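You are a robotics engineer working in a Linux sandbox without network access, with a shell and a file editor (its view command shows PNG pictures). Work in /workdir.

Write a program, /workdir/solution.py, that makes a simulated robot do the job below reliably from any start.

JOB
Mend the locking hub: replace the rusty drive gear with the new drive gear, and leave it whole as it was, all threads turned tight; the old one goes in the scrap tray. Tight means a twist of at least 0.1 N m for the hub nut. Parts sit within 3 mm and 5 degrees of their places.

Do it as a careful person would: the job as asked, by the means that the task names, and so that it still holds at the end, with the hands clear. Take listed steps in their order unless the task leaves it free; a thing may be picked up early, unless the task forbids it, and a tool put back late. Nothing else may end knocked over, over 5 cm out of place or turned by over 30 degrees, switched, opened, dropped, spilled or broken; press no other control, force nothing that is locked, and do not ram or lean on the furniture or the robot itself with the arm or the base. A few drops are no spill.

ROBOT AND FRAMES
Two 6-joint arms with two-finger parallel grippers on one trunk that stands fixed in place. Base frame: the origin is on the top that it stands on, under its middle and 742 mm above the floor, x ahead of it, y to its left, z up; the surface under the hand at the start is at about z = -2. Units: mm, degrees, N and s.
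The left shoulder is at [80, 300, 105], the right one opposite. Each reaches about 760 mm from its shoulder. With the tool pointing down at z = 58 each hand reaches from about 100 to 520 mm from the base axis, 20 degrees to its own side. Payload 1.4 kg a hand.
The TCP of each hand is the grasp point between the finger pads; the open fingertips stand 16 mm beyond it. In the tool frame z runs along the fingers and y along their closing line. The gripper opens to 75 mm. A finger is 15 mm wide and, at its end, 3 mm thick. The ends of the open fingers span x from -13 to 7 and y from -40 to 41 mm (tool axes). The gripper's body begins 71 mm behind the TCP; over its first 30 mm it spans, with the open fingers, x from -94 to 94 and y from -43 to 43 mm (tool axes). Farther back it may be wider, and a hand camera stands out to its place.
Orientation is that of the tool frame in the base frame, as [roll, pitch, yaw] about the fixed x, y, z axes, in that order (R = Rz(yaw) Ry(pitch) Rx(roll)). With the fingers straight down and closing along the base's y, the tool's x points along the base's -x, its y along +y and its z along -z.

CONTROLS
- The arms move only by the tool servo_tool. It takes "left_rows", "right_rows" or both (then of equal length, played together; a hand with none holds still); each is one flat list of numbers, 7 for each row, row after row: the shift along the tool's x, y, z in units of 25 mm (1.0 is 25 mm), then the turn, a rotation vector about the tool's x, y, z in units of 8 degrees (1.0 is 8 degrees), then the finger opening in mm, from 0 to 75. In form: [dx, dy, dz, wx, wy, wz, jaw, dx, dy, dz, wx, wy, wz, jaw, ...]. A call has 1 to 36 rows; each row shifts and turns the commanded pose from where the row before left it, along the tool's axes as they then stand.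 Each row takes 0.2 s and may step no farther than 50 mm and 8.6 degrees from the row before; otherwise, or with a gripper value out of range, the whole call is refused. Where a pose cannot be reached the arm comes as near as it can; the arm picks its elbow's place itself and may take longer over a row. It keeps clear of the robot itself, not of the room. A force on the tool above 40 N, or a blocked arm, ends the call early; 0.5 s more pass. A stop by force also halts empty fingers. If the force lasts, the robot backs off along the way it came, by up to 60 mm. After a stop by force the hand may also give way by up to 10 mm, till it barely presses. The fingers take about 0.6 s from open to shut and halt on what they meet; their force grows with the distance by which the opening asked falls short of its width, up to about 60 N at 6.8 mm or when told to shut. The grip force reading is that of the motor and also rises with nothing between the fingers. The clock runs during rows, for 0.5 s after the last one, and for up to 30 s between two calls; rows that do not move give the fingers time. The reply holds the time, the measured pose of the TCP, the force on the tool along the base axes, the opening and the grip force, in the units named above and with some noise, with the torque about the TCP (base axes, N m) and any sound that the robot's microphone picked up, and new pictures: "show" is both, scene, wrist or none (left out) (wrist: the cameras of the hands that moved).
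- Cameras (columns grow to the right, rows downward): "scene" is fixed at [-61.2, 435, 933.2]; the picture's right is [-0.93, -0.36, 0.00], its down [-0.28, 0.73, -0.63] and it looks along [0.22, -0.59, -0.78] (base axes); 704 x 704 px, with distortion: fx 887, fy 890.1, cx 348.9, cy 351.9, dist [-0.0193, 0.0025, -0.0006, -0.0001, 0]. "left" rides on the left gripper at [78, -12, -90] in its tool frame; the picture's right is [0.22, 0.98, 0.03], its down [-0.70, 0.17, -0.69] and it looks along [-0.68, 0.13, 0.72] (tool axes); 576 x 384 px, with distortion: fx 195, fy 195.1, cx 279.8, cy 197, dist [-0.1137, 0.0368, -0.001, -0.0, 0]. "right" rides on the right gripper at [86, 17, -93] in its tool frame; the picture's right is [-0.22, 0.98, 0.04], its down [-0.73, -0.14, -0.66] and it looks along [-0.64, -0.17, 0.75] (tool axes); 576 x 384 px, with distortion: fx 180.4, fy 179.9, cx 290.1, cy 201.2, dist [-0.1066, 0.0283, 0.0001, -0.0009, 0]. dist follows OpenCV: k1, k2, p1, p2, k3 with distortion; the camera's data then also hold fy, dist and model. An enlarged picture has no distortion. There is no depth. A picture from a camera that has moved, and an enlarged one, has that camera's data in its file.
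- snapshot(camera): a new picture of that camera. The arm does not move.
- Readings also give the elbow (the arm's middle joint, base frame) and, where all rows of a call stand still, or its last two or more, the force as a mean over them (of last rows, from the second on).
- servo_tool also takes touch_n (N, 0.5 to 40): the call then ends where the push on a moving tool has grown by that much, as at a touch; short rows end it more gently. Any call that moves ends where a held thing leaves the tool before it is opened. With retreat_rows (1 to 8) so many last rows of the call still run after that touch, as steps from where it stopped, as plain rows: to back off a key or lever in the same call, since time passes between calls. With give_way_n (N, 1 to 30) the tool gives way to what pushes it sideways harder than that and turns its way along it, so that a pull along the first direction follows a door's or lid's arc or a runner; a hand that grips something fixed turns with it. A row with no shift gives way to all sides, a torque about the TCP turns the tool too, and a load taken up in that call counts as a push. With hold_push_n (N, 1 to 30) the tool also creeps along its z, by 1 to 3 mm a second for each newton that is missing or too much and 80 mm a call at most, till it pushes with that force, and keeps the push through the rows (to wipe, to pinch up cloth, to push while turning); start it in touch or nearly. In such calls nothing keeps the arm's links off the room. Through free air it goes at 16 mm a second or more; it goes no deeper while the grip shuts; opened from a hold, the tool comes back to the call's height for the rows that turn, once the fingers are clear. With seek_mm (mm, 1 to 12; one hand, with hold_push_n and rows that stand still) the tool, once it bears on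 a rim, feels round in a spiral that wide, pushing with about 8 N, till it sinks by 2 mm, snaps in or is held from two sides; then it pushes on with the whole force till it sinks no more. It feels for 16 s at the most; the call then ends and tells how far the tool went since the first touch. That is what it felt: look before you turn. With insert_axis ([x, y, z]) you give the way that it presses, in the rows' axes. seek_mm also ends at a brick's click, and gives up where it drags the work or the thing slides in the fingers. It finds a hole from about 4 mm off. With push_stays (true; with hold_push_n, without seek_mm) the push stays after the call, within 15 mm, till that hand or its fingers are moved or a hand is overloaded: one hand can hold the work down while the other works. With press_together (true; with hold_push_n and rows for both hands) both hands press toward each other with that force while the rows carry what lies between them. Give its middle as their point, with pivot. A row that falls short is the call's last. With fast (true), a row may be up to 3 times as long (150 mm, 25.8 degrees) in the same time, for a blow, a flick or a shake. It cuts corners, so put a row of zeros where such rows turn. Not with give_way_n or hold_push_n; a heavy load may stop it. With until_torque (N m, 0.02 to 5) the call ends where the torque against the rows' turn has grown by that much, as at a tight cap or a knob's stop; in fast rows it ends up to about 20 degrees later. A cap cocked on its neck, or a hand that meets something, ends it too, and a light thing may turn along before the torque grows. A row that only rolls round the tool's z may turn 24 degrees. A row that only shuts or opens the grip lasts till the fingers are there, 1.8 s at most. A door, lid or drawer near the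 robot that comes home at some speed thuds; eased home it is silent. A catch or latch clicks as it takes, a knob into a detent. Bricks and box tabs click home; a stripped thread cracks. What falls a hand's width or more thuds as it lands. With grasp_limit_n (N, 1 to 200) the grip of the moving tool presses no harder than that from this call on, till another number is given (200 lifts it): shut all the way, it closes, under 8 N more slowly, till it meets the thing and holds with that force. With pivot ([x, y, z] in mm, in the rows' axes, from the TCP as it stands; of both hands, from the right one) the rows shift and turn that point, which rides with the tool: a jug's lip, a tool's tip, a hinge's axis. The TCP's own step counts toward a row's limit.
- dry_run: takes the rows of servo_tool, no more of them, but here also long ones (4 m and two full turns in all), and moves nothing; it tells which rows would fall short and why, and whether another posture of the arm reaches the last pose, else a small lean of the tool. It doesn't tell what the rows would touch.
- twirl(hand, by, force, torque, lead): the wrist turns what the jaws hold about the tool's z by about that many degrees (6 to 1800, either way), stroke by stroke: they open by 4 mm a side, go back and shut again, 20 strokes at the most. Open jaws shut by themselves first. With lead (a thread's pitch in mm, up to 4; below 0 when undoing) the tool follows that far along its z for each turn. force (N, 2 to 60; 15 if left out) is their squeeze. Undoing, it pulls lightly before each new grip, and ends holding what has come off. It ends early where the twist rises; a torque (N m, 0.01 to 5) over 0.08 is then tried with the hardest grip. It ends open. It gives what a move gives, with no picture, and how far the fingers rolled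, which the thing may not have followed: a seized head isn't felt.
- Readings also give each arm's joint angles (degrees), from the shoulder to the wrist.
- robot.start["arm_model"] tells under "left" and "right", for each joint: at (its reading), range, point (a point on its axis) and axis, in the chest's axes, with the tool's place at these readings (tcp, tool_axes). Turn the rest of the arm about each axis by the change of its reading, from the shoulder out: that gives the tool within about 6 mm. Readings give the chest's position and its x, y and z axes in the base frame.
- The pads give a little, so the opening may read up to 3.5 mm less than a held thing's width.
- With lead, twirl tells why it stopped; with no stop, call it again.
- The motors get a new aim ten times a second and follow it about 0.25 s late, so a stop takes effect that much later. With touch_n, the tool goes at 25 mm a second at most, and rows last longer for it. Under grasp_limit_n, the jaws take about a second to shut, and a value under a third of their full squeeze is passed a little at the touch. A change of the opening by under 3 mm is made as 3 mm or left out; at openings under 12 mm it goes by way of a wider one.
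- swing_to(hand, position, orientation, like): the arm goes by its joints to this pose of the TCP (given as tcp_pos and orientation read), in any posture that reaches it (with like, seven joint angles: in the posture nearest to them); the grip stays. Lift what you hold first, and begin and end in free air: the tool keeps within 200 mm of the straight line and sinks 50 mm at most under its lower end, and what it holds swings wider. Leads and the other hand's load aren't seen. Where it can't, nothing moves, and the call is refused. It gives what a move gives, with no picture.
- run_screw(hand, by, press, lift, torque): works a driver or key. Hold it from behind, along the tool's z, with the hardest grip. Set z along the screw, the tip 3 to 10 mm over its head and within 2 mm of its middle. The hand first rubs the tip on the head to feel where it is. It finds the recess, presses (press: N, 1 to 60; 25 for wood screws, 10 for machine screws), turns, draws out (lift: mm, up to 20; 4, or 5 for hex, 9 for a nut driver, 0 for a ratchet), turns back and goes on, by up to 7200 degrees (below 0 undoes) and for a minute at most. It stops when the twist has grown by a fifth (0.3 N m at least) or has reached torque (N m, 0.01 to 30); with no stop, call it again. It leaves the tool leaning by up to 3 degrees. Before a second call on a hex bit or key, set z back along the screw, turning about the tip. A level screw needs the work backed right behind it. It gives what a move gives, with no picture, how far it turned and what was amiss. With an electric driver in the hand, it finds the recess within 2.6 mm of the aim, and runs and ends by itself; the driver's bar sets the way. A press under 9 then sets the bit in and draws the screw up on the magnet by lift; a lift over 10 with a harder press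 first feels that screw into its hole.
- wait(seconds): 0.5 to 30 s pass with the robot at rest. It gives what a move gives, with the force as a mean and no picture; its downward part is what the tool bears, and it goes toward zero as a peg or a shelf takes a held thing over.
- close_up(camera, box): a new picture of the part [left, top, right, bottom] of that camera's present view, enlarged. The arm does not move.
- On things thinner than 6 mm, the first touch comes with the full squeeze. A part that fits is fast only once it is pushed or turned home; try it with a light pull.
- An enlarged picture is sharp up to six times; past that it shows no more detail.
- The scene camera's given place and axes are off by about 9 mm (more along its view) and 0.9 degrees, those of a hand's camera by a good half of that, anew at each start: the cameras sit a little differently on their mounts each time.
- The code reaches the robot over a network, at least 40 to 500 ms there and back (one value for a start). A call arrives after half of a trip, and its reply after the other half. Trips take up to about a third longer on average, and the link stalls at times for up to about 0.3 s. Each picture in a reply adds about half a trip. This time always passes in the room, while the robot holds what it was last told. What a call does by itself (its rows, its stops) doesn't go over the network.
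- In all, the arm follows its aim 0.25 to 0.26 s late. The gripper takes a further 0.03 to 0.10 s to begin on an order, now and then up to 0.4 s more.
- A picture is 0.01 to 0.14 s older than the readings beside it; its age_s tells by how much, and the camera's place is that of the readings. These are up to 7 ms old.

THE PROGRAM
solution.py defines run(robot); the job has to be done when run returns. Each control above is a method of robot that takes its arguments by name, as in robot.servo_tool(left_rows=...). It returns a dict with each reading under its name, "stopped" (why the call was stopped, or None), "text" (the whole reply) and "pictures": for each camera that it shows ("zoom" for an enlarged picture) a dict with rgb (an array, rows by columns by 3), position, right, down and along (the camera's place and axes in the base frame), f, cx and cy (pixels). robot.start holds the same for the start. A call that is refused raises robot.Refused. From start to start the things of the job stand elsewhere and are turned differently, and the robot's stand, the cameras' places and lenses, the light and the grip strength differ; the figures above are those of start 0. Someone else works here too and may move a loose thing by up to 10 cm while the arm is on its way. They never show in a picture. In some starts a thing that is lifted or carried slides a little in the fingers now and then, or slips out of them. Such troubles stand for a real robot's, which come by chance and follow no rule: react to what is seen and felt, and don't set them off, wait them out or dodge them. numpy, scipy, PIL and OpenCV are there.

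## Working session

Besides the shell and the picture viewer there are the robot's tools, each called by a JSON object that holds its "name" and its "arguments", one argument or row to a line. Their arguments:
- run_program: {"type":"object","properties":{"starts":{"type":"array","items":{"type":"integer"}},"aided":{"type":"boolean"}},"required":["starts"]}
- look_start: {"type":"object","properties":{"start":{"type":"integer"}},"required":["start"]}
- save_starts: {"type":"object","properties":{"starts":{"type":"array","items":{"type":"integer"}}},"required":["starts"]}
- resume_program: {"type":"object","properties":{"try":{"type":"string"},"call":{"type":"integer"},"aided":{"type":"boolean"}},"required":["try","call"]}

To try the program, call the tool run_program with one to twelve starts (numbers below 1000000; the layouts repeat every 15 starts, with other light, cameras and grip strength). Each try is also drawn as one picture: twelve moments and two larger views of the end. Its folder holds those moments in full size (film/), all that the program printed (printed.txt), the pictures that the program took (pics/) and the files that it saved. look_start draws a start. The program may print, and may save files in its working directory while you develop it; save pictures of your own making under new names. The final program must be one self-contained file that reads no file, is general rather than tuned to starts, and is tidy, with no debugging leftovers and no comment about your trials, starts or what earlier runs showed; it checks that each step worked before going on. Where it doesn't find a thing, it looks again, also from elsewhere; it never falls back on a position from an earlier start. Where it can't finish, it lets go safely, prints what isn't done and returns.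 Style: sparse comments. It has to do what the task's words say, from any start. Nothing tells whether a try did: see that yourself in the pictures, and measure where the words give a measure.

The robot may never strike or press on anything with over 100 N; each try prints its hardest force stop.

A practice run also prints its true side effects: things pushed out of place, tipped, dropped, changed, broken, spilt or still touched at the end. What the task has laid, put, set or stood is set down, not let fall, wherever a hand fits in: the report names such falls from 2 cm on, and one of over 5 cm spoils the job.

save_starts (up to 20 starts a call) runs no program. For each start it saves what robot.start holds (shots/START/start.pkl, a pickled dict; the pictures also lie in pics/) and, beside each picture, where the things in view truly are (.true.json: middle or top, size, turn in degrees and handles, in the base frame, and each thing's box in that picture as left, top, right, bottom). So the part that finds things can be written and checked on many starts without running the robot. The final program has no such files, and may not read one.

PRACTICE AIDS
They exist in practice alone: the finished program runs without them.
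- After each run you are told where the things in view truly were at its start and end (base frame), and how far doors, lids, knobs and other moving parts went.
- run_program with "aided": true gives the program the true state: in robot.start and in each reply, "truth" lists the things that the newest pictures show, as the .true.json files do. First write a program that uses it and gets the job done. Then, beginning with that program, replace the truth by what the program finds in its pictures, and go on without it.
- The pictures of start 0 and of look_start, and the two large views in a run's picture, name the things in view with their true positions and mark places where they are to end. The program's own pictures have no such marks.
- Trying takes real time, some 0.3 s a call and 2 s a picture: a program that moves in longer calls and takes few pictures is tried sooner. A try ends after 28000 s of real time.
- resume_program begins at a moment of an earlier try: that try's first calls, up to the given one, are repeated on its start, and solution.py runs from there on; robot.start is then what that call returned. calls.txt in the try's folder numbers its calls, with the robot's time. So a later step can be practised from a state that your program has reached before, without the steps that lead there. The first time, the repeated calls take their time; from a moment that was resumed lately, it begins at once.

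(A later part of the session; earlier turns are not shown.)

View /workdir/dev/t.png

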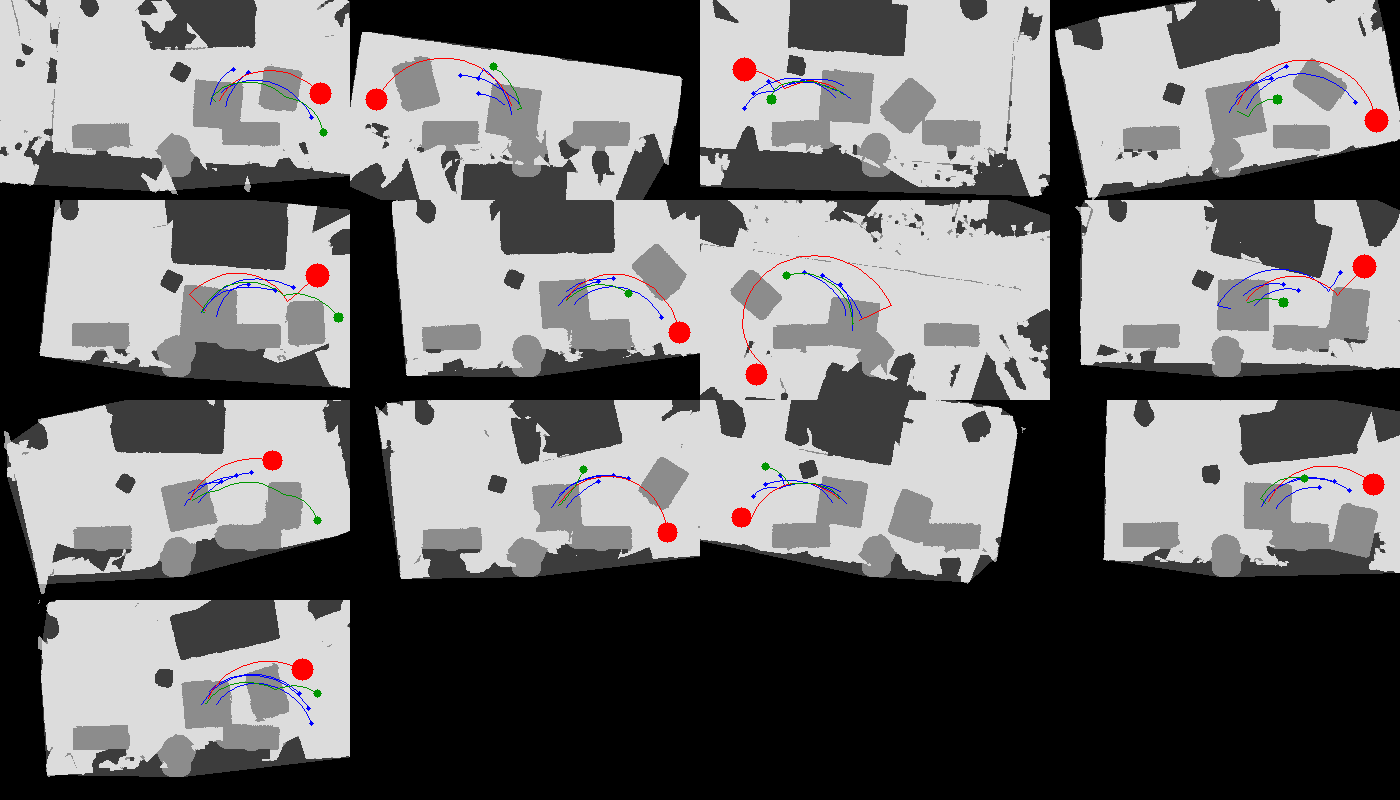

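```bash
cd /workdir/dev; ls; wc -l src/*; cat src/d_bench.py
```

```text
base0.py
body.pkl
c1.py
c10.py
c11.py
c12.py
c13.py
c14.py
c15.py
c16.py
c17.py
c18.py
c19.py
c2.py
c20.py
c21.py
c3.py
c4.py
c5.py
c6.py
c7.py
c8.py
c9.py
cap4005.npy
caps.pkl
cl
d1.py
d2.py
d3.py
devlog.py
devrun.py
ds
dv.py
e1.py
e2.py
e3.py
e46.py
e47.py
e48.py
e49.py
ed.py
exp1.py
exp1b.py
exp2.py
exp3.py
exp4.py
fing.pkl
fitcap.py
fitfing.py
fitgear.py
fithub.py
fithub2.py
fitkin.py
fitnut.py
fitspring.py
fitspring2.py
g1.py
g2.py
hub2.pkl
hubfit.pkl
kin.py
lg
m0.png
m1.png
m1.py
m10.py
m11.py
m12.py
m13.py
m2.py
m3.py
m4.py
m5.py
m6.py
m7.py
m8.py
m9.py
maps.py
mk
mont.py
mp.py
ms.py
mv.py
o0.txt
o1.txt
old_job.py
p1.py
rel
rl.py
sd.py
sd2.py
sh.py
sk.py
sm.py
src
src_028
src_033
src_035
src_042
src_045
src_047
src_048
src_054
t.png
t1.png
t1.py
t2.png
t2.py
t3.py
t4.py
t5.py
t6.py
t7.py
t8.py
t9.py
tile.py
v1.py
vis.py
vmap.py
w1.py
x_172.py
x_4005.py
x_cap.py
x_capdata.py
x_d1.py
x_drop.py
x_dry.py
x_dry2.py
x_dry3.py
x_look.py
x_open.py
x_wash.py
   397 src/a_vision.py
   263 src/b_models.py
   247 src/c_arm.py
   221 src/d_bench.py
   334 src/e_eyes.py
   534 src/f_job.py
  1996 total


# ---------------------------------------------------------------- the bench

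CELL = 4.
CELLS = np.stack(np.meshgrid(np.arange(-400, 701, CELL), np.arange(-852, 853, CELL), indexing="ij"), -1)
# The robot's own mast and shoulders, with the room that it keeps round them, as solids with their yaw added.
ROBOT = np.array([(0, 0, 0, 0, 64, 60, 0), (0, 0, 0, 0, 52, 120, 0),
                  (-15, 0, 0, 0, 34, 330, 0), (-50, 0, 20, 20, 25, 2000, 0)]
                 + [(60, y, 0, *size, 0) for y in (-300, 300) for size in ((0, 52, 150), (90, 45, 60))], float)


def cell_of(points):
    at = np.clip(np.round((points[..., :2] - CELLS[0, 0]) / CELL).astype(int), 0, np.array(CELLS.shape[:2]) - 1)
    return at[..., 0], at[..., 1]


def beside(points, solids):
    """The level distance of each point from each solid."""
    solids = solids.astype(np.float32)
    d = points[..., None, :2].astype(np.float32) - solids[:, :2]
    c, s = polar(1, solids[:, 6])
    u = abs(d[..., 0] * c + d[..., 1] * s) - solids[:, 2]
    v = abs(d[..., 1] * c - d[..., 0] * s) - solids[:, 3]
    return np.hypot(np.maximum(u, 0), np.maximum(v, 0)) + np.minimum(np.maximum(u, v), 0) - solids[:, 4]


def thread(postures):
    """Small, even steps through a list of postures."""
    legs = [np.linspace(a, b, int(abs((b - a) / [5, 5, 5, 5, 5, 7]).max()) + 2)[1:]
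            for a, b in zip(postures, postures[1:])]
    return np.vstack([postures[0], *legs])


def apart(side, above):
    """The distance from the nearest of some upright prisms, given the level and the upward one from each."""
    return (np.hypot(np.maximum(side, 0), np.maximum(above, 0)) + np.minimum(np.maximum(side, above), 0)).min(-1)


class Bench:
    """What stands on the table, and ways for the hands round it."""

    # Postures to pass through: distance from the shoulder, height and lean.
    PERCHES = [(200, 205, 13), (290, 200, 14), (200, 250, 26), (360, 200, 24), (420, 200, 34), (300, 270, 32)]
    # Anything unknown is taken to rise steeply from its near side, in terraces at these depths.
    TERRACES = np.arange(0, 140, 8)
    BLOCKED = 5000

    def __init__(self, arms):
        self.arms, self.things, self.level = arms, [], 0.
        self.bare = (abs(CELLS[..., 0] - 160) < 160) & (abs(CELLS[..., 1]) < 520)
        self.room = np.full(self.bare.shape + self.TERRACES.shape, 100, np.float16)

    def cells(self, height=0.):
        return np.insert(CELLS, 2, self.level + height, axis=2)

    def votes(self, view):
        """Above zero where this view shows bare table, below zero where it shows something else."""
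        cells = self.cells()
        uv = view.pixels(cells)
        bare = view.sample(uv, view.bare(cells[self.bare]))
        return view.shows(uv) * (bare - .3) / norm(cells - view.pose[:3, 3], axis=2) ** 3

    def chart(self, bare):
        self.bare = bare
        solids = self.solids()
        known = (bare | [beside(row, solids).min(-1) < 14 for row in CELLS]).astype(np.uint8)
        known = cv2.morphologyEx(known, cv2.MORPH_CLOSE, np.ones((3, 3)))
        behind, depth = known == 0, 0
        for back in np.arange(0, self.TERRACES[-1] + CELL, CELL):
            behind &= known[cell_of(CELLS - back * unit(CELLS))] == 0
            depth += CELL * behind
        within = lambda mask: CELL * cv2.distanceTransform(mask.astype(np.uint8), cv2.DIST_L2, 5).clip(0, 200)
        self.room = np.stack([(within(depth <= d) - within(depth > d)).astype(np.float16) for d in self.TERRACES], -1)

    def tray_in(self, views):
        """The largest red oblong that these views show on the table, or None."""
        tray = np.zeros(self.bare.shape, np.uint8)
        for view in views:
            red = (tones(view.img)[..., RED] > .27) * view.open
            floor_and_rim = (view.pixels(self.cells(z)) for z in (5, 28))
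            tray |= np.minimum(*(view.sample(uv, red) * view.shows(uv) for uv in floor_and_rim))
        tray = cv2.morphologyEx(tray * (sum(map(self.votes, views)) < 0), cv2.MORPH_OPEN, np.ones((3, 3)))
        patches = cv2.findContours(tray, cv2.RETR_EXTERNAL, cv2.CHAIN_APPROX_SIMPLE)[0]
        for patch in sorted(patches, key=cv2.contourArea, reverse=True):
            hull = (CELL * cv2.convexHull(patch)[:, 0, ::-1] + CELLS[0, 0]).astype(np.float32)
            middle, (a, b), yaw = cv2.minAreaRect(hull)
            if min(a, b) > 90 and max(a, b) < 240 and cv2.contourArea(hull) > .8 * a * b:
                tray = Thing(tray_kind(a / 2, b / 2), frame([*middle, self.level], (0, 0, yaw)))
                if self.bare[abs(beside(CELLS, tray.solids()[:1])[..., 0] - 25) < 10].mean() > .3:
                    return tray
        return None

    def room_at(self, points):
        """How far these points lie from anything unknown; below zero within it."""
        return self.room[..., 0][cell_of(points)].astype(float)

    def solids(self, skip=()):
        skip = [*skip] + [arm.load for arm in self.arms]
        return np.vstack([ROBOT] + [thing.solids() for thing in self.things if thing not in skip and not thing.lost])

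    def leeway(self, balls):
        """Each ball's gap to anything unknown, which is shunned but not barred, as it may well be flat."""
        above = balls[..., 2:3] - self.level - 32 - 1.9 * self.TERRACES
        return apart(self.room[cell_of(balls)], above) - balls[..., 3]

    def clutter(self, eye, point):
        """From 0 to 1: how deep the line of sight to a point runs through anything unknown."""
        return np.clip(-self.leeway(np.linspace([*eye, 0], [*point, 0], 30)).min() / 50, 0, 1)

    def clearance(self, arm, q, jaw=None, skip=(), under_way=False):
        """The least gap round the hand at each of a stack of joint angles."""
        balls = arm.balls(q, jaw)
        if under_way and arm.load:
            hull = apply(arm.hold, arm.load.hull(-1))
            balls = np.concatenate([balls, carried(arm.pose_at(q), np.insert(hull, 3, 2, axis=1))], 1)
        solids = self.solids(skip)
        gaps = apart(beside(balls, solids), balls[..., 2:3] - solids[:, 5])
        if under_way:
            other = self.other(arm)
            far = other.balls(other.q[None])[0]
            far = np.vstack([far[far[:, 3] > 5], [*other.pose[:3, 3], 55]])
            to_other = (norm(balls[..., None, :3] - far[:, :3], axis=-1) - far[:, 3] - 20).min(-1)
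            gaps = np.min([gaps, to_other, balls[..., 2] - self.level], 0)
        return np.min([(gaps - balls[..., 3]).min(-1), self.leeway(balls).min(-1).clip(3.5), arm.elbow_room(q)], 0)

    def other(self, arm):
        return self.arms[arm is self.arms[0]]

    def ease(self, arm, tools, jaw, rise, skip=(), wary=False):
        """How well the hand fits at each of these poses and on its way down to them; -inf where it doesn't."""
        (low, fine), (high, also) = (arm.joints_for(raised(tools, dz), spare) for dz, spare in ((0, 3), (rise, .5)))
        worth, fine = np.full(len(tools), -np.inf), fine & also
        if fine.any():
            gaps = np.minimum(*(self.clearance(arm, q[fine], jaw, skip) for q in (low, high)))
            stretch = np.maximum(abs(norm(tools[fine, :2, 3] - arm.base, axis=1) - 250), 50)
            balls = arm.balls(low[fine], jaw)
            depths = np.maximum(-self.leeway(balls), 0)
            into, over = depths.max(-1), np.maximum(balls[..., 3] - self.room_at(balls), 0).max(-1)
            cost = .05 * abs(low[fine, 5]) + .12 * stretch + 5 * into + 7 * depths.sum(-1) + .15 * over
            worth[fine] = np.where((gaps > .8) & (into * wary < 3), 10 * np.clip(gaps, 0, 30) ** .5 - cost, -np.inf)
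        return worth

    def perch(self, arm, out, roll, index=0):
        r, z, lean = self.PERCHES[index]
        return np.r_[arm.joints_for(hand([*arm.base + polar(r, out), z], out, lean))[0][:5], roll]

    def vantages(self, arm, point):
        """Three postures from which the hand's camera sees this point from different sides."""
        out = bearing(point[:2] - arm.base)
        perches = [self.perch(arm, out + swing, 0, i)[:5] for i in range(4) for swing in range(-45, 46, 15)]
        q = np.array([np.r_[perch, roll] for perch in perches for roll in range(-105, 106, 15)])
        P = inv(arm.pose_at(q) @ arm.mount) @ np.r_[point, 1]
        fine = (abs(arm.lens.project(P) / arm.lens.size - (.5, .32)) < (.2, .16)).all(1) & (abs(q[:, 0]) < 140)
        if fine.any():
            fine[fine] = self.clearance(arm, q[fine], 75, under_way=True) > 15
        q, far = q[fine], P[fine, 2]
        return q[[np.argmin(far + way * q[:, 5] + abs(q[:, 5])) for way in (0, 3, -3)]] if len(q) else []

    def hazard(self, arm, path):
        """The cost of passing close to things and of carrying a load high; BLOCKED and more for a collision."""
        fine = np.repeat(path, 2, 0)
        fine = (fine[1:] + fine[:-1]) / 2
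        gaps = self.clearance(arm, fine, max(arm.jaw, arm.opening), under_way=True)
        points = arm.pose_at(fine)[:, :3, 3]
        gone = np.r_[0, np.cumsum(norm(np.diff(points, axis=0), axis=1))]
        need = np.minimum(22, np.minimum(gaps[0] + .12 * gone, gaps[-1] + .12 * (gone[-1] - gone)) - 2)
        short, leeway = np.maximum(need - gaps, 0), self.leeway(arm.balls(path)).min(-1)
        climb = points[:, 2].max() - max(165, *points[[0, -1], 2]) if arm.load else 0
        return (10 * short.max() + 10 * short.mean() + 5 * max(0, min(0, *leeway[[0, -1]]) - leeway.min())
                + .5 * max(0, climb) + self.BLOCKED * (gaps.min() < min(.5, gaps[0] - 1)))

    def route(self, arm, goal):
        """A path of joint angles to goal: the best of some plain ways, bent at random while that clears it."""
        perches = [self.perch(arm, 0, 0, i)[1:5] for i in range(len(self.PERCHES))]
        over = lambda q: [[]] + [[np.r_[q[0], perch, q[5]]] for perch in perches]
        ahead = [np.r_[q[0] / 2, perches[0], q[5]] for q in (arm.q, goal)]
        line = arm.pose_at(np.linspace(arm.q, goal, 7))
        top = line[:, 2, 3].max()
        hops, fine = arm.joints_for([raised(pose, top + dz - pose[2, 3]) for pose in line for dz in (12, 25)])
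        ways = [[q] for q in hops[fine]] + [a + b + c for b in ([], ahead) for a in over(arm.q) for c in over(goal)]
        cost, chosen = np.inf, None
        for path in sorted((thread([arm.q, *vias, goal]) for vias in ways), key=len):
            if len(path) < cost and (other := len(path) + self.hazard(arm, path)) < cost:
                cost, chosen = other, path
        vias = chosen[np.linspace(0, len(chosen) - 1, 12).round().astype(int)][1:-1]
        for _ in range(400):
            if cost < len(chosen) + 40:
                break
            bend = np.exp(-((np.arange(10) - RNG.uniform(0, 9)) / RNG.uniform(1, 3)) ** 2)
            bent = np.clip(vias + np.outer(bend, RNG.normal(0, (4, 5, 5, 7, 7, 15))), *(arm.limits + (1, -1)).T)
            path = thread([arm.q, *bent, goal])
            if (other := len(path) + self.hazard(arm, path)) < cost:
                cost, chosen, vias = other, path, bent
        if cost > self.BLOCKED:
            raise Stuck("there is no clear way for the hand")
        return chosen[1:]

    def lead(self, arm, q):
        if arm.jaw < arm.opening - 5 and not arm.load:
            arm.grip(arm.jaw)
        arm.follow(self.route(arm, np.clip(q, arm.limits[:, 0] + .5, arm.limits[:, 1] - .5)))

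    def go(self, arm, q):
        self.withdraw(self.other(arm))
        self.lead(arm, q)

    def travel(self, arm, goal):
        q, fine = arm.joints_for(goal, spare=-1)
        if not fine:
            raise Stuck("a place is out of the arm's reach")
        self.go(arm, q)

    def withdraw(self, arm):
        home = self.perch(arm, 25 * np.sign(arm.base[1]), 0)
        if abs(arm.q - home).max() > 8:
            self.lead(arm, home)

    def stand_clear(self):
        for arm in self.arms:
            self.withdraw(arm)
```

```bash
cd /workdir/dev; cat src/f_job.py
```

```text
# ---------------------------------------------------------------- the job

class Job(Surveyor):
    NUT_JAW, TIGHT = 23., .3
    TURNS = (-108, -80, -40, 0, 40, 80, 108)

    def steps(self):
        return [("finding the things", self.take_stock),
                ("bringing the new gear within reach", lambda: self.bring(self.new, self.arm)),
                *((f"undoing nut {i + 1}", lambda i=i: self.remove(self.nuts[i])) for i in range(3)),
                ("taking the cap off", lambda: self.remove(self.cap)),
                ("taking the spring out", lambda: self.remove(self.spring)),
                ("putting the rusty gear in the scrap tray", self.discard),
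                ("fitting the new gear", lambda: self.install(self.new)),
                ("putting the spring back", lambda: self.install(self.spring)),
                ("putting the cap back", lambda: self.install(self.cap)),
                *((f"tightening nut {i + 1}", lambda i=i: self.fasten(self.nuts[i])) for i in range(3)),
                ("taking the hands clear", self.bench.stand_clear)]

    def take_stock(self):
        views = self.survey()
        part = lambda kind, *where: Thing(kind, self.hub.spot(*where), self.hub.size, self.hub.spot(*where))
        self.new, self.old = part(NEW_GEAR, GEAR_SEAT), part(OLD_GEAR, GEAR_SEAT)
        self.washer, self.spring, self.cap = part(WASHER, BODY_TOP), part(SPRING, SPRING_SEAT), part(CAP, BODY_TOP)
        self.nuts = [part(NUT, THREAD_TOP, STUD_CIRCLE, a) for a in STUD_ANGLES]
        for nut in self.nuts:
            nut.pose = raised(nut.seat, nut.size * (CAP_TOP + 1 - THREAD_TOP))
        self.bench.things += [self.old, self.spring, self.cap, *self.nuts]
        self.find_tray(views)
        self.search(self.new, [hint.pose[:2, 3] for hint in self.hints(views, self.new, (100, 0), 900)[:3]])
        self.bench.things.append(self.new)
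        self.bench.chart(self.bench.bare | (norm(CELLS - self.new.at[:2], axis=2) < 45))
        keep("map", None, views[0], room=self.bench.room, solids=self.bench.solids())

    # ---- picking up and putting down

    def on_hub(self, thing):
        held = any(arm.load is thing for arm in self.arms)
        return norm(thing.at[:2] - thing.seat[:2, 3]) < 4 and not thing.tumbled and not held

    def rise(self, pose):
        """How far a thing has to be lifted from this pose before it may go sideways."""
        if norm(pose[:2, 3] - self.hub.at[:2]) < 60:
            return self.hub.spot(STUD_TOP + 6)[2, 3] - pose[2, 3] + min(tilt(pose) / 2, 25)
        return 42.

    def seatable(self, thing):
        """The grasps of an upright thing that also suit its seat, the best first."""
        stack = [self.new, self.old, self.spring, self.cap, *self.nuts]
        rise, above, grasps = self.rise(thing.seat), stack[stack.index(thing):], []
        for grasp, width, merit in thing.grasps():
            merit += self.bench.ease(self.arm, thing.seats() @ grasp, width + 12, rise, above).max()
            grasps += [(grasp, width, merit)] if merit > -np.inf else []
        return sorted(grasps, key=lambda option: -option[2])

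    def best_grasp(self, arm, thing, seating=False):
        """The best way to take a thing, if need be one that also suits its seat: (worth, grasp, width)."""
        loose, rise, options = not self.on_hub(thing), self.rise(thing.pose), [(-np.inf, None, 0)]
        grasps = [] if thing.tumbled else self.seatable(thing) if seating else thing.grasps()
        for grasp, width, merit in grasps + (thing.rescues() if loose and not seating else []):
            tool = (thing.pose @ grasp)[None]
            for height in (rise, rise / 2)[:1 + (loose and not seating)]:
                worth = self.bench.ease(arm, tool, width + 14, height, [thing], seating and loose)[0]
                options.append((merit + worth - 3 * (rise - height), grasp, width))
        return max(options, key=lambda option: option[0])

    def pick(self, arm, thing, seating=False):
        for _ in range(5):
            (worth, grasp, width), before = self.best_grasp(arm, thing, seating), thing.pose
            if worth == -np.inf:
                thing.lost = not self.on_hub(thing)
                raise Stuck(f"the hand can't get at the {thing.name}")
            arm.jaw = width + 14
            self.bench.travel(arm, arm.above(before @ grasp, self.rise(before)))
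            if seated := self.on_hub(thing):
                self.sight(arm)
            if not self.inspect(arm, thing, before, 3 if seated else 14, 5 if thing is self.spring else 180):
                self.search(thing)
            elif norm(thing.at - before[:3, 3]) < 15 and (thing.tumbled or abs(gap(before, thing.pose)[5]) < 12):
                break
        else:
            raise Stuck(f"the {thing.name} isn't where it seems to be")

        def aim():
            if thing.tumbled:
                tools = [thing.pose @ other for other, _, _ in thing.rescues()]
                return min(tools, key=lambda tool: norm(gap(tool, before @ grasp)))
            high = thing.kind.high * thing.size
            return frame(apply(thing.pose, (0, 0, high)) - (0, 0, high), (0, 0, thing.yaw)) @ grasp

        arm.settle(raised(aim(), thing.top + 4 - apply(aim(), (0, 0, TIP))[2]), 1)
        self.inspect(arm, thing, thing.pose, 4, 5)
        goal = aim()
        arm.settle(goal, 1)
        arm.grip(0, thing.kind.force)
        log("picked", thing.name, arm.opening, width)
        if abs(arm.opening - width) > (5 if thing.tumbled else 3.5):
            arm.grip(width + 14)
            raise Stuck(f"the fingers missed the {thing.name}")
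        self.lift(arm, thing, goal)

    def lift(self, arm, thing, tool):
        on_shaft = thing.kind.edges is gear_edges and self.on_hub(thing)
        arm.load, arm.hold, arm.width = thing, inv(tool) @ thing.pose, arm.opening
        rise = self.rise(thing.pose)
        if on_shaft:
            self.shed_washer(arm, tool @ arm.hold)
        top = arm.above(tool, rise)
        arm.move(top, pace=6)
        arm.settle(top, 3)
        self.check_hold(arm)

    def shed_washer(self, arm, seat):
        """Keeps a lifted gear on the shaft until the washer, which may cling to it, is seen on its seat."""
        washer = self.washer
        for height in (15, 28):
            arm.move(raised(seat @ inv(arm.hold), height), pace=8)
            for count in range(1, 50):
                if self.inspect(arm, washer, washer.seat, 1, doubt=(.5, .5, .5, .3, .3, .1), sure=.5):
                    break
                if count % 15 == 0:
                    self.sink(arm, seat)
                self.wriggle(arm, raised(seat, height), 2.5)
            else:
                raise Stuck("the washer clings to the gear")

    def wriggle(self, arm, pose, width):
        """Circles and twists the held thing about a pose."""
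        twist, tool = 100 / max(arm.load.radius, 20), inv(arm.hold)
        arm.press(*(pose @ frame([*polar(width * swell, 45 * i), 0], (0, 0, twist * swell * np.sin(i / 2))) @ tool
                    for i, swell in enumerate(np.sin(np.linspace(0, np.pi, 34)))), pace=6)

    def check_hold(self, arm):
        """Notes how the held thing sits in the fingers, and tells whether it was seen."""
        thing, guess, pinch = arm.load, arm.pose @ arm.hold, arm.pose @ frame((0, 0, 10))
        swung = [pinch @ frame(w=w) @ inv(pinch) @ guess for w in product((-14, 0, 14), repeat=3) if thing is self.cap]
        if not (self.inspect(arm, thing, guess, 3, 25 if thing is self.new else 5, (1, 1, 1.5, 1.5, 1.5, 2), .33)
                or self.inspect(arm, thing, guess, 10, 25, (2, 2, 5, 8, 8, 4), .27, swung)):
            share, pose = self.discern(arm, thing, guess)
            if share < .27 or norm(apply(pose - guess, (0, 0, thing.height / 2))) > 10 + thing.radius / 2:
                return False
            thing.pose = pose
        arm.hold = inv(arm.pose) @ thing.pose
        return True

    def lower(self, arm, goal, beyond):
        """Goes down to goal and on until something bears the hand; returns how far above goal that is."""
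        aim = height = arm.pose[2, 3] - goal[2, 3]
        while height - aim < 5.5 and height > -beyond:
            aim -= 4.5
            arm.press(raised(goal, aim))
            height = arm.pose[2, 3] - goal[2, 3]
        log("lowered", height)
        return height

    def set_down(self, arm, pose):
        """Stands the held thing at a pose that the hand is over."""
        self.check_hold(arm)
        thing, goal = arm.load, pose @ inv(arm.hold)
        slack = 7.5 + thing.radius / 10
        arm.move(raised(goal, slack), pace=10)
        height = self.lower(arm, goal, slack + 2)
        arm.relax()
        if abs(height) > slack:
            self.bench.chart(self.bench.bare & (norm(CELLS - pose[:2, 3], axis=2) > thing.radius + 10))
            raise Stuck(f"the {thing.name} found no level ground")
        arm.let_go()
        arm.move(arm.above(arm.pose, 42), pace=10)
        if thing.tumbled or not self.inspect(arm, thing, frame(thing.at, (0, 0, thing.yaw)), 6, 15, sure=.28):
            self.search(thing)

    def placings(self, arm, spots, z, receiver=None, lean=36):
        """Poses of the held thing at these spots, and how well the hand and the next grasp fit there.

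        A thing that this grasp can't stand up is laid on its side for a better one.
        """
        bench, thing, tool = self.bench, arm.load, inv(arm.hold)
        slant = max(0, 180 - tilt(tool) - lean * (abs(tool[2, 1]) < .6))
        lie = frame(w=unit(np.cross((0, 0, 1), tool[:3, 2])) * (slant if slant < 40 else max(slant, 90)))
        hull = apply(lie, thing.hull())
        lie = frame(-np.r_[hull.mean(0)[:2], hull[:, 2].min()]) @ lie
        poses = np.array([frame([*spot, z], (0, 0, bearing(spot - arm.base) + turn - heading(lie @ tool))) @ lie
                          for spot in spots for turn in self.TURNS])
        onward = []
        if slant >= 40:
            high = (0, 0, 44 if thing is self.cap else 9)
            for swing in (-36, -22, 22, 36):
                tools = [hand(pose[:3, 3] + high, bearing(pose[:3, 2]) + 180 * (swing > 0), swing) for pose in poses]
                onward.append(bench.ease(arm, np.array(tools), 50, 42) - 4 * (36 - abs(swing)))
        elif receiver:
            seatable = self.seatable(thing)[:18] if receiver is arm is self.arm and thing is not self.old else []
            onward = [bench.ease(receiver, poses @ grasp, width + 14, 50, wary=bool(seatable))
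                      for grasp, width, _ in seatable or thing.grasps()[::3]]
        return poses, bench.ease(arm, poses @ tool, arm.opening + 16, 42) + np.max(onward or [0], 0).clip(-300)

    def free_spot(self, arm, receiver):
        bench, thing, spots = self.bench, arm.load, CELLS[::3, ::3].reshape(-1, 2)
        room = np.minimum(bench.room_at(spots), beside(spots, bench.solids()).min(1)) - thing.radius
        reach = np.max([abs(norm(spots - user.base, axis=1) - 250) for user in (arm, receiver)], 0)
        ample = 14 if receiver is not arm else 90 if tilt(arm.hold) < 140 else 45
        merit = np.minimum(room, ample) - .1 * reach - .03 * norm(spots - self.hub.at[:2], axis=1)
        merit -= 25 * sum(norm(spots - used, axis=1) < 40 for used in thing.stops)
        order = [i for i in np.argsort(-merit) if room[i] > min(ample / 2, 12) and reach[i] < 195]
        top, pose = -np.inf, None
        for lean, chosen in product((36, 18), filter(None, (order[:60], order[60::len(order) // 120 + 1]))):
            poses, worth = self.placings(arm, spots[chosen], bench.level, receiver, lean)
            total = worth + np.repeat(merit[chosen], len(self.TURNS))
            if total.max() > top:
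                top, pose = total.max(), poses[np.argmax(total)]
            if worth.max() > -150:
                break
        if pose is None:
            raise Stuck(f"there is no room to put the {thing.name} down")
        return pose

    def park(self, arm, receiver=None):
        """Puts the held thing on the bare table, where this hand or the receiver can take it."""
        bench, thing = self.bench, arm.load
        for _ in range(4):
            pose = self.free_spot(arm, receiver or arm)
            bench.travel(arm, raised(pose @ inv(arm.hold), 42))
            view = arm.look()
            view.cover(apply(inv(arm.mount) @ arm.hold, thing.hull(3)))
            taken = cv2.morphologyEx((bench.votes(view) < 0).astype(np.uint8), cv2.MORPH_OPEN, np.ones((7, 7))) > 0
            taken &= norm(CELLS - pose[:2, 3], axis=2) < thing.radius + 8
            log("park", thing.name, pose[:2, 3], taken.sum())
            keep("park", arm, view, spot=pose)
            if taken.sum() < 6:
                break
            bench.chart(bench.bare & ~taken)
        thing.stops.append(pose[:2, 3])
        self.set_down(arm, pose)

    def bring(self, thing, arm):
        """Stands a thing up and moves it over the table until this hand can take it."""
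        for _ in range(6):
            carrier = next((other for other in self.arms if other.load), None)
            if carrier is arm:
                return
            if not carrier:
                if not thing.tumbled and self.best_grasp(arm, thing, seating=thing is not self.old)[0] > -np.inf:
                    return
                carrier = max(self.arms, key=lambda other: self.best_grasp(other, thing)[0] + 40 * (other is arm))
                self.pick(carrier, thing)
            self.park(carrier, carrier if tilt(carrier.hold) < 140 else arm)
        raise Stuck(f"the {thing.name} can't be brought within reach")

    def fetch(self, thing, arm):
        self.bring(thing, arm)
        if arm.load is not thing:
            self.pick(arm, thing, seating=thing is not self.old)

    # ---- taking the hub apart

    def remove(self, thing):
        arm = self.arm
        if thing.kind is NUT and self.on_hub(thing):
            self.unscrew(thing)
        elif self.on_hub(thing):
            self.pick(arm, thing)
        else:
            self.bring(thing, arm)
            if not arm.load and beside(thing.at, self.bench.solids([thing])).min() > thing.radius + 5:
                return
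            self.fetch(thing, arm)
        self.park(arm)

    def tray_spot(self, arm):
        gear, floor = self.old, self.tray.solids()[:1]
        spots = CELLS[::3, ::3].reshape(-1, 2)
        room = -beside(spots, floor)[:, 0] - gear.radius
        poses, worth = self.placings(arm, spots[room > 12], floor[0, 5])
        worth += np.repeat(np.minimum(room[room > 12], 30), len(self.TURNS))
        return poses[np.argmax(worth)] if worth.max() > -np.inf else None

    def discard(self):
        gear = self.old
        arm = next((arm for arm in self.arms if arm.load), self.arm)
        self.fetch(gear, arm)
        if self.tray_spot(arm) is None:
            arm = self.bench.other(arm)
            self.fetch(gear, arm)
        for _ in range(4):
            pose, before = self.tray_spot(arm), self.tray.at
            if pose is None:
                raise Stuck("the scrap tray is out of reach")
            for q in self.bench.vantages(arm, before)[:1]:
                self.bench.go(arm, q)
            view = arm.look()
            view.cover(apply(inv(arm.mount) @ arm.hold, gear.hull(3)))
            keep("tray", arm, view)
            self.find_tray([view])
            if norm(self.tray.at - before) < 12:
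                break
        pose = self.tray_spot(arm)
        self.bench.travel(arm, raised(pose @ inv(arm.hold), 42))
        self.set_down(arm, pose)
        if beside(gear.middle, self.tray.solids()[:1])[0] > -gear.height / 2:
            raise Stuck("the rusty gear isn't in the scrap tray")

    # ---- putting it together

    def seat_for(self, arm, seen=True):
        """Of the held thing's equal ways to sit, the one that suits the hand best."""
        thing = arm.load
        worth = self.bench.ease(arm, thing.seats() @ inv(arm.hold), arm.opening + 10, self.rise(thing.seat))
        if worth.max() == -np.inf or not seen:
            self.back_off()
            self.park(arm)
            raise Stuck(f"the {thing.name} sat askew in the fingers")
        return thing.seats()[np.argmax(worth)]

    def install(self, thing):
        arm = self.arm
        self.fetch(thing, arm)
        rise = self.rise(thing.seat)
        self.bench.travel(arm, raised(self.seat_for(arm) @ inv(arm.hold), rise))
        entry = self.hub.spot(thing.kind.entry)[2, 3] - thing.seat[2, 3]
        for above in (5, 2.5, 1.5):
            self.sight(arm)
            seat = self.seat_for(arm, self.check_hold(arm))
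            log("over seat", gap(seat, thing.pose), truth_of(thing.name, self.hub))
            arm.settle(raised(seat @ inv(arm.hold), entry + above), .5)
        if not self.sink(arm, seat):
            raise Stuck(f"the {thing.name} doesn't go home")
        arm.let_go(10)
        arm.move(raised(arm.pose, min(rise, 25)), pace=8)
        self.sight(arm)
        thing.lost = not self.inspect(arm, thing, seat, 2, 5)
        log("seated", gap(seat, thing.pose), truth_of(thing.name, self.hub))
        if thing.lost or norm(thing.at - seat[:3, 3]) > 3.5:
            raise Stuck(f"the {thing.name} isn't on its seat")
        arm.move(raised(seat @ inv(arm.hold), rise), pace=12)

    def sink(self, arm, seat):
        """Lowers the held thing onto its seat, wriggling it wherever it sticks."""
        for force, width in ((4, 2), (5, 3.5), (10, 2), (20, 2), (0, 0)):
            height = self.lower(arm, seat @ inv(arm.hold), 4)
            if height < 1.5 or not force:
                break
            self.wriggle(arm, raised(seat, height - force), width)
        arm.relax()
        return -4 < height < 2.5

    # ---- nuts

    def on_nut(self, nut, yaw, high):
        return hand(nut.at + (0, 0, TIP + high), yaw)

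    def plan_stroke(self, nut, way):
        """How high to take a nut, at which heading, and to which heading it can be turned."""
        arm, strokes = self.arm, []
        out = bearing(nut.at[:2] - arm.base)
        turns = way * np.arange(-180, 181, 4)
        yaws = out + wrap(nut.yaw - out, 60) + turns
        for high in (4, 5, 6, 7):
            q, fine = arm.joints_for([self.on_nut(nut, yaw, high) for yaw in yaws], spare=4)
            shut, wide = (self.bench.clearance(arm, q, jaw, [nut, self.hub]) for jaw in (15 * nut.size, self.NUT_JAW))
            for margin, cost in ((2, 0), (.7, 32)):
                for i in np.flatnonzero(fine & (wide > margin) & (turns % 60 == 0)):
                    run = np.cumprod((fine & (shut > margin + .6))[i:]) * (wide[i:] > margin)
                    if run[3:].any():
                        count = np.flatnonzero(run)[-1]
                        strokes.append((min(count, 50) - 3 * high - cost, high, yaws[i], yaws[i + count]))
        if not strokes:
            raise Stuck("there is no room to turn a nut")
        return max(strokes)[1:]

    def swivel(self, nut, yaw, high, turn, first=(), **options):
        """Turns the hand about a nut to this heading and height, after the first poses."""
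        arm = self.arm
        out, pose = bearing(nut.at[:2] - arm.base), [arm.pose, *first][-1]
        start, low = out + wrap(heading(pose) - out), pose[2, 3] - nut.at[2] - TIP
        shares = np.linspace(0, 1, int(abs(yaw - start) / turn) + 2)[1:]
        poses = [self.on_nut(nut, start + t * (yaw - start), low + t * (high - low)) for t in shares]
        return arm.follow(arm.joints_for([*first, *poses])[0], fast=turn > 8.4, **options)

    def gauge(self, nut, doubt=.7):
        """Notes the height and turn of a nut on its stud and returns that height in the hub's measure."""
        for _ in range(2):
            if self.inspect(self.arm, nut, nut.pose, 1, 30, (.4, .4, doubt, .3, .3, 4)):
                break
            self.sight(self.arm)
        else:
            nut.lost = True
            raise Stuck("a nut isn't on its stud")
        nut.pose = frame([*nut.seat[:2, 3], nut.at[2]], (0, 0, nut.yaw))
        return (nut.at[2] - self.hub.at[2]) / nut.size

    def reach_nut(self, nut, way):
        arm = self.arm
        arm.jaw = self.NUT_JAW
        self.bench.travel(arm, self.on_nut(nut, self.plan_stroke(nut, way)[1], self.rise(nut.pose) + 4))
        self.sight(arm)
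        return self.gauge(nut, 1.5)

    def take_nut(self, nut, way, force):
        """Grips a nut by its flats at the start of a stroke; returns its height, the fingers' and the stroke's ends."""
        arm, clear = self.arm, self.rise(nut.pose) + 4
        for _ in range(3):
            high, start, end = self.plan_stroke(nut, way)
            self.swivel(nut, start, clear, 16, between(arm.pose, self.on_nut(nut, heading(arm.pose), clear), 6))
            height = self.gauge(nut)
            start += wrap(nut.yaw - start, 60)
            if not arm.joints_for(self.on_nut(nut, start, high), spare=.5)[1] or way * (end - start) < 10:
                high, start, end = self.plan_stroke(nut, way)
                self.swivel(nut, start, clear, 16)
            arm.settle(self.on_nut(nut, start, clear - 4), 1.5, 1)
            arm.settle(self.on_nut(nut, start, high), 1.3)
            arm.grip(0, force)
            log("stroke", height, high, start, end, arm.opening, gap(self.on_nut(nut, start, high), arm.pose), truth_of("nut", self.hub, nut.at))
            if 10 < arm.opening / nut.size < 16:
                return height, high, start, end
            arm.grip(self.NUT_JAW)
            self.back_off()
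            self.sight(arm)
        raise Stuck("the fingers miss a nut")

    def unscrew(self, nut):
        arm = self.arm
        self.reach_nut(nut, 1)
        for _ in range(90):
            height, high, start, end = self.take_nut(nut, 1, NUT.force)
            climb = PITCH * (end - start) / 360
            nut.pose = frame(nut.at + (0, 0, nut.size * climb), (0, 0, end))
            if not self.swivel(nut, end, high, 10) and height + climb > THREAD_TOP - 3.5:
                before = arm.pose
                arm.move(raised(before, 8), pace=2.5)
                log("pulled", arm.pose[2, 3] - before[2, 3])
                if arm.pose[2, 3] > before[2, 3] + 4.5 and arm.opening > 9:
                    nut.seat = raised(nut.pose, -.3)
                    return self.lift(arm, nut, self.on_nut(nut, end, high))
                arm.press(before if arm.opening > 9 else arm.pose, pace=4)
            arm.grip(self.NUT_JAW)
        raise Stuck("a nut doesn't come off")

    def fasten(self, nut):
        arm = self.arm
        if not self.on_hub(nut):
            self.install(nut)
        self.reach_nut(nut, -1)
        for _ in range(90):
            height, high, start, end = self.take_nut(nut, -1, 28)
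            climb = PITCH * (end - start) / 360
            push = 3 if height > THREAD_TOP - 1 else 0
            near = height + climb < CAP_TOP + 2
            stopped = self.swivel(nut, end, high + climb * nut.size - push, 4 if near else 10, until_torque=.12)
            turned = (heading(arm.pose) - start - 30) % -360 + 30
            nut.pose = frame(nut.at + (0, 0, nut.size * PITCH * turned / 360), (0, 0, start + turned))
            arm.grip(self.NUT_JAW)
            if (stopped or height < CAP_TOP + .6) and (twist := self.cinch(nut)) >= self.TIGHT:
                print(f"Nut {self.nuts.index(nut) + 1} is tight at {twist:.2f} N m.")
                return arm.move(raised(arm.pose, self.rise(nut.pose)), pace=8)
        raise Stuck("a nut doesn't run down")

    def cinch(self, nut):
        """Turns a nut on in small steps; returns the twist that it bore, or 0 if it isn't down on the cap."""
        arm = self.arm
        height, high, start, end = self.take_nut(nut, -1, 200)
        arm.relax()
        aim, twists = start + wrap(heading(arm.pose) - start), [0.]
        while np.mean(twists[-2:]) < self.TIGHT and aim > max(end - 2, start - 80):
            aim -= np.clip((self.TIGHT + .17 - twists[-1]) / .19, .3, 2)
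            arm.press(self.on_nut(nut, aim, high))
            twists.append(arm.torque[2])
        log("cinched", np.array(twists[-3:]), len(twists), height, wrap(heading(arm.pose) - start), truth_of("nut", self.hub, nut.at))
        nut.pose = frame(nut.at, (0, 0, heading(arm.pose)))
        arm.relax()
        arm.grip(self.NUT_JAW)
        return np.mean(twists[-2:]) if height < CAP_TOP + 2.5 else 0.

    # ---- the whole

    def back_off(self):
        """Lifts each hand straight up and out of whatever it was doing."""
        top = self.hub.spot(STUD_TOP + 10)[2, 3] if self.hub else 130
        for arm in self.arms:
            foot = arm.load.at[2] if arm.load else arm.pose[2, 3] - TIP
            if foot < top:
                if not arm.load:
                    arm.grip(max(arm.jaw, arm.opening + 8))
                arm.move(arm.above(arm.pose, top - foot), pace=8)

    def recover(self, thing):
        """Finds a thing that got away; it may well have fallen onto its seat."""
        if norm(self.arm.pose[:2, 3] - thing.seat[:2, 3]) < 20:
            self.sight(self.arm)
            guesses = [thing.pose] + [raised(thing.seat, dz) for dz in (0, -6, 10, 20)]
            thing.lost = not any(self.inspect(self.arm, thing, guess, 3, sure=.42) for guess in guesses)
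        if thing.lost:
            self.search(thing)

    def attempt(self, action, tries=7):
        """Repeats an action until it works; returns the last trouble if it never does."""
        for count in range(tries):
            try:
                if count:
                    self.back_off()
                for thing in self.bench.things:
                    if thing.lost:
                        self.recover(thing)
                action()
                return None
            except (Stuck, self.scene.robot.Refused, ValueError, IndexError) as trouble:
                log("TROUBLE", repr(trouble), [(f.name, f.lineno) for f in traceback.extract_tb(trouble.__traceback__)][2:])
                last = trouble
        return last

    def unload(self, arm):
        """Puts down whatever a hand holds: on a free spot, or else right under it."""
        if arm.load and self.attempt(lambda: arm.load and self.park(arm), 2) and arm.load:
            self.lower(arm, raised(arm.pose, self.bench.level - arm.load.at[2]), 10)
            arm.relax()
            arm.let_go()

    def give_up(self):
        for thing in self.bench.things:
            thing.lost = False
        unloads = [lambda arm=arm: self.unload(arm) for arm in self.arms]
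        for action in (self.back_off, *unloads, self.back_off, self.bench.stand_clear):
            self.attempt(action, 1)


def run(robot):
    job = Job(robot)
    steps = job.steps()
    for i, (_, action) in enumerate(steps):
        trouble = job.attempt(action)
        if trouble:
            print(f"Stopped: {trouble}. Not done:", "; ".join(name for name, _ in steps[i:]))
            return job.give_up()
    print("The hub is mended and the rusty gear is in the scrap tray.")
```

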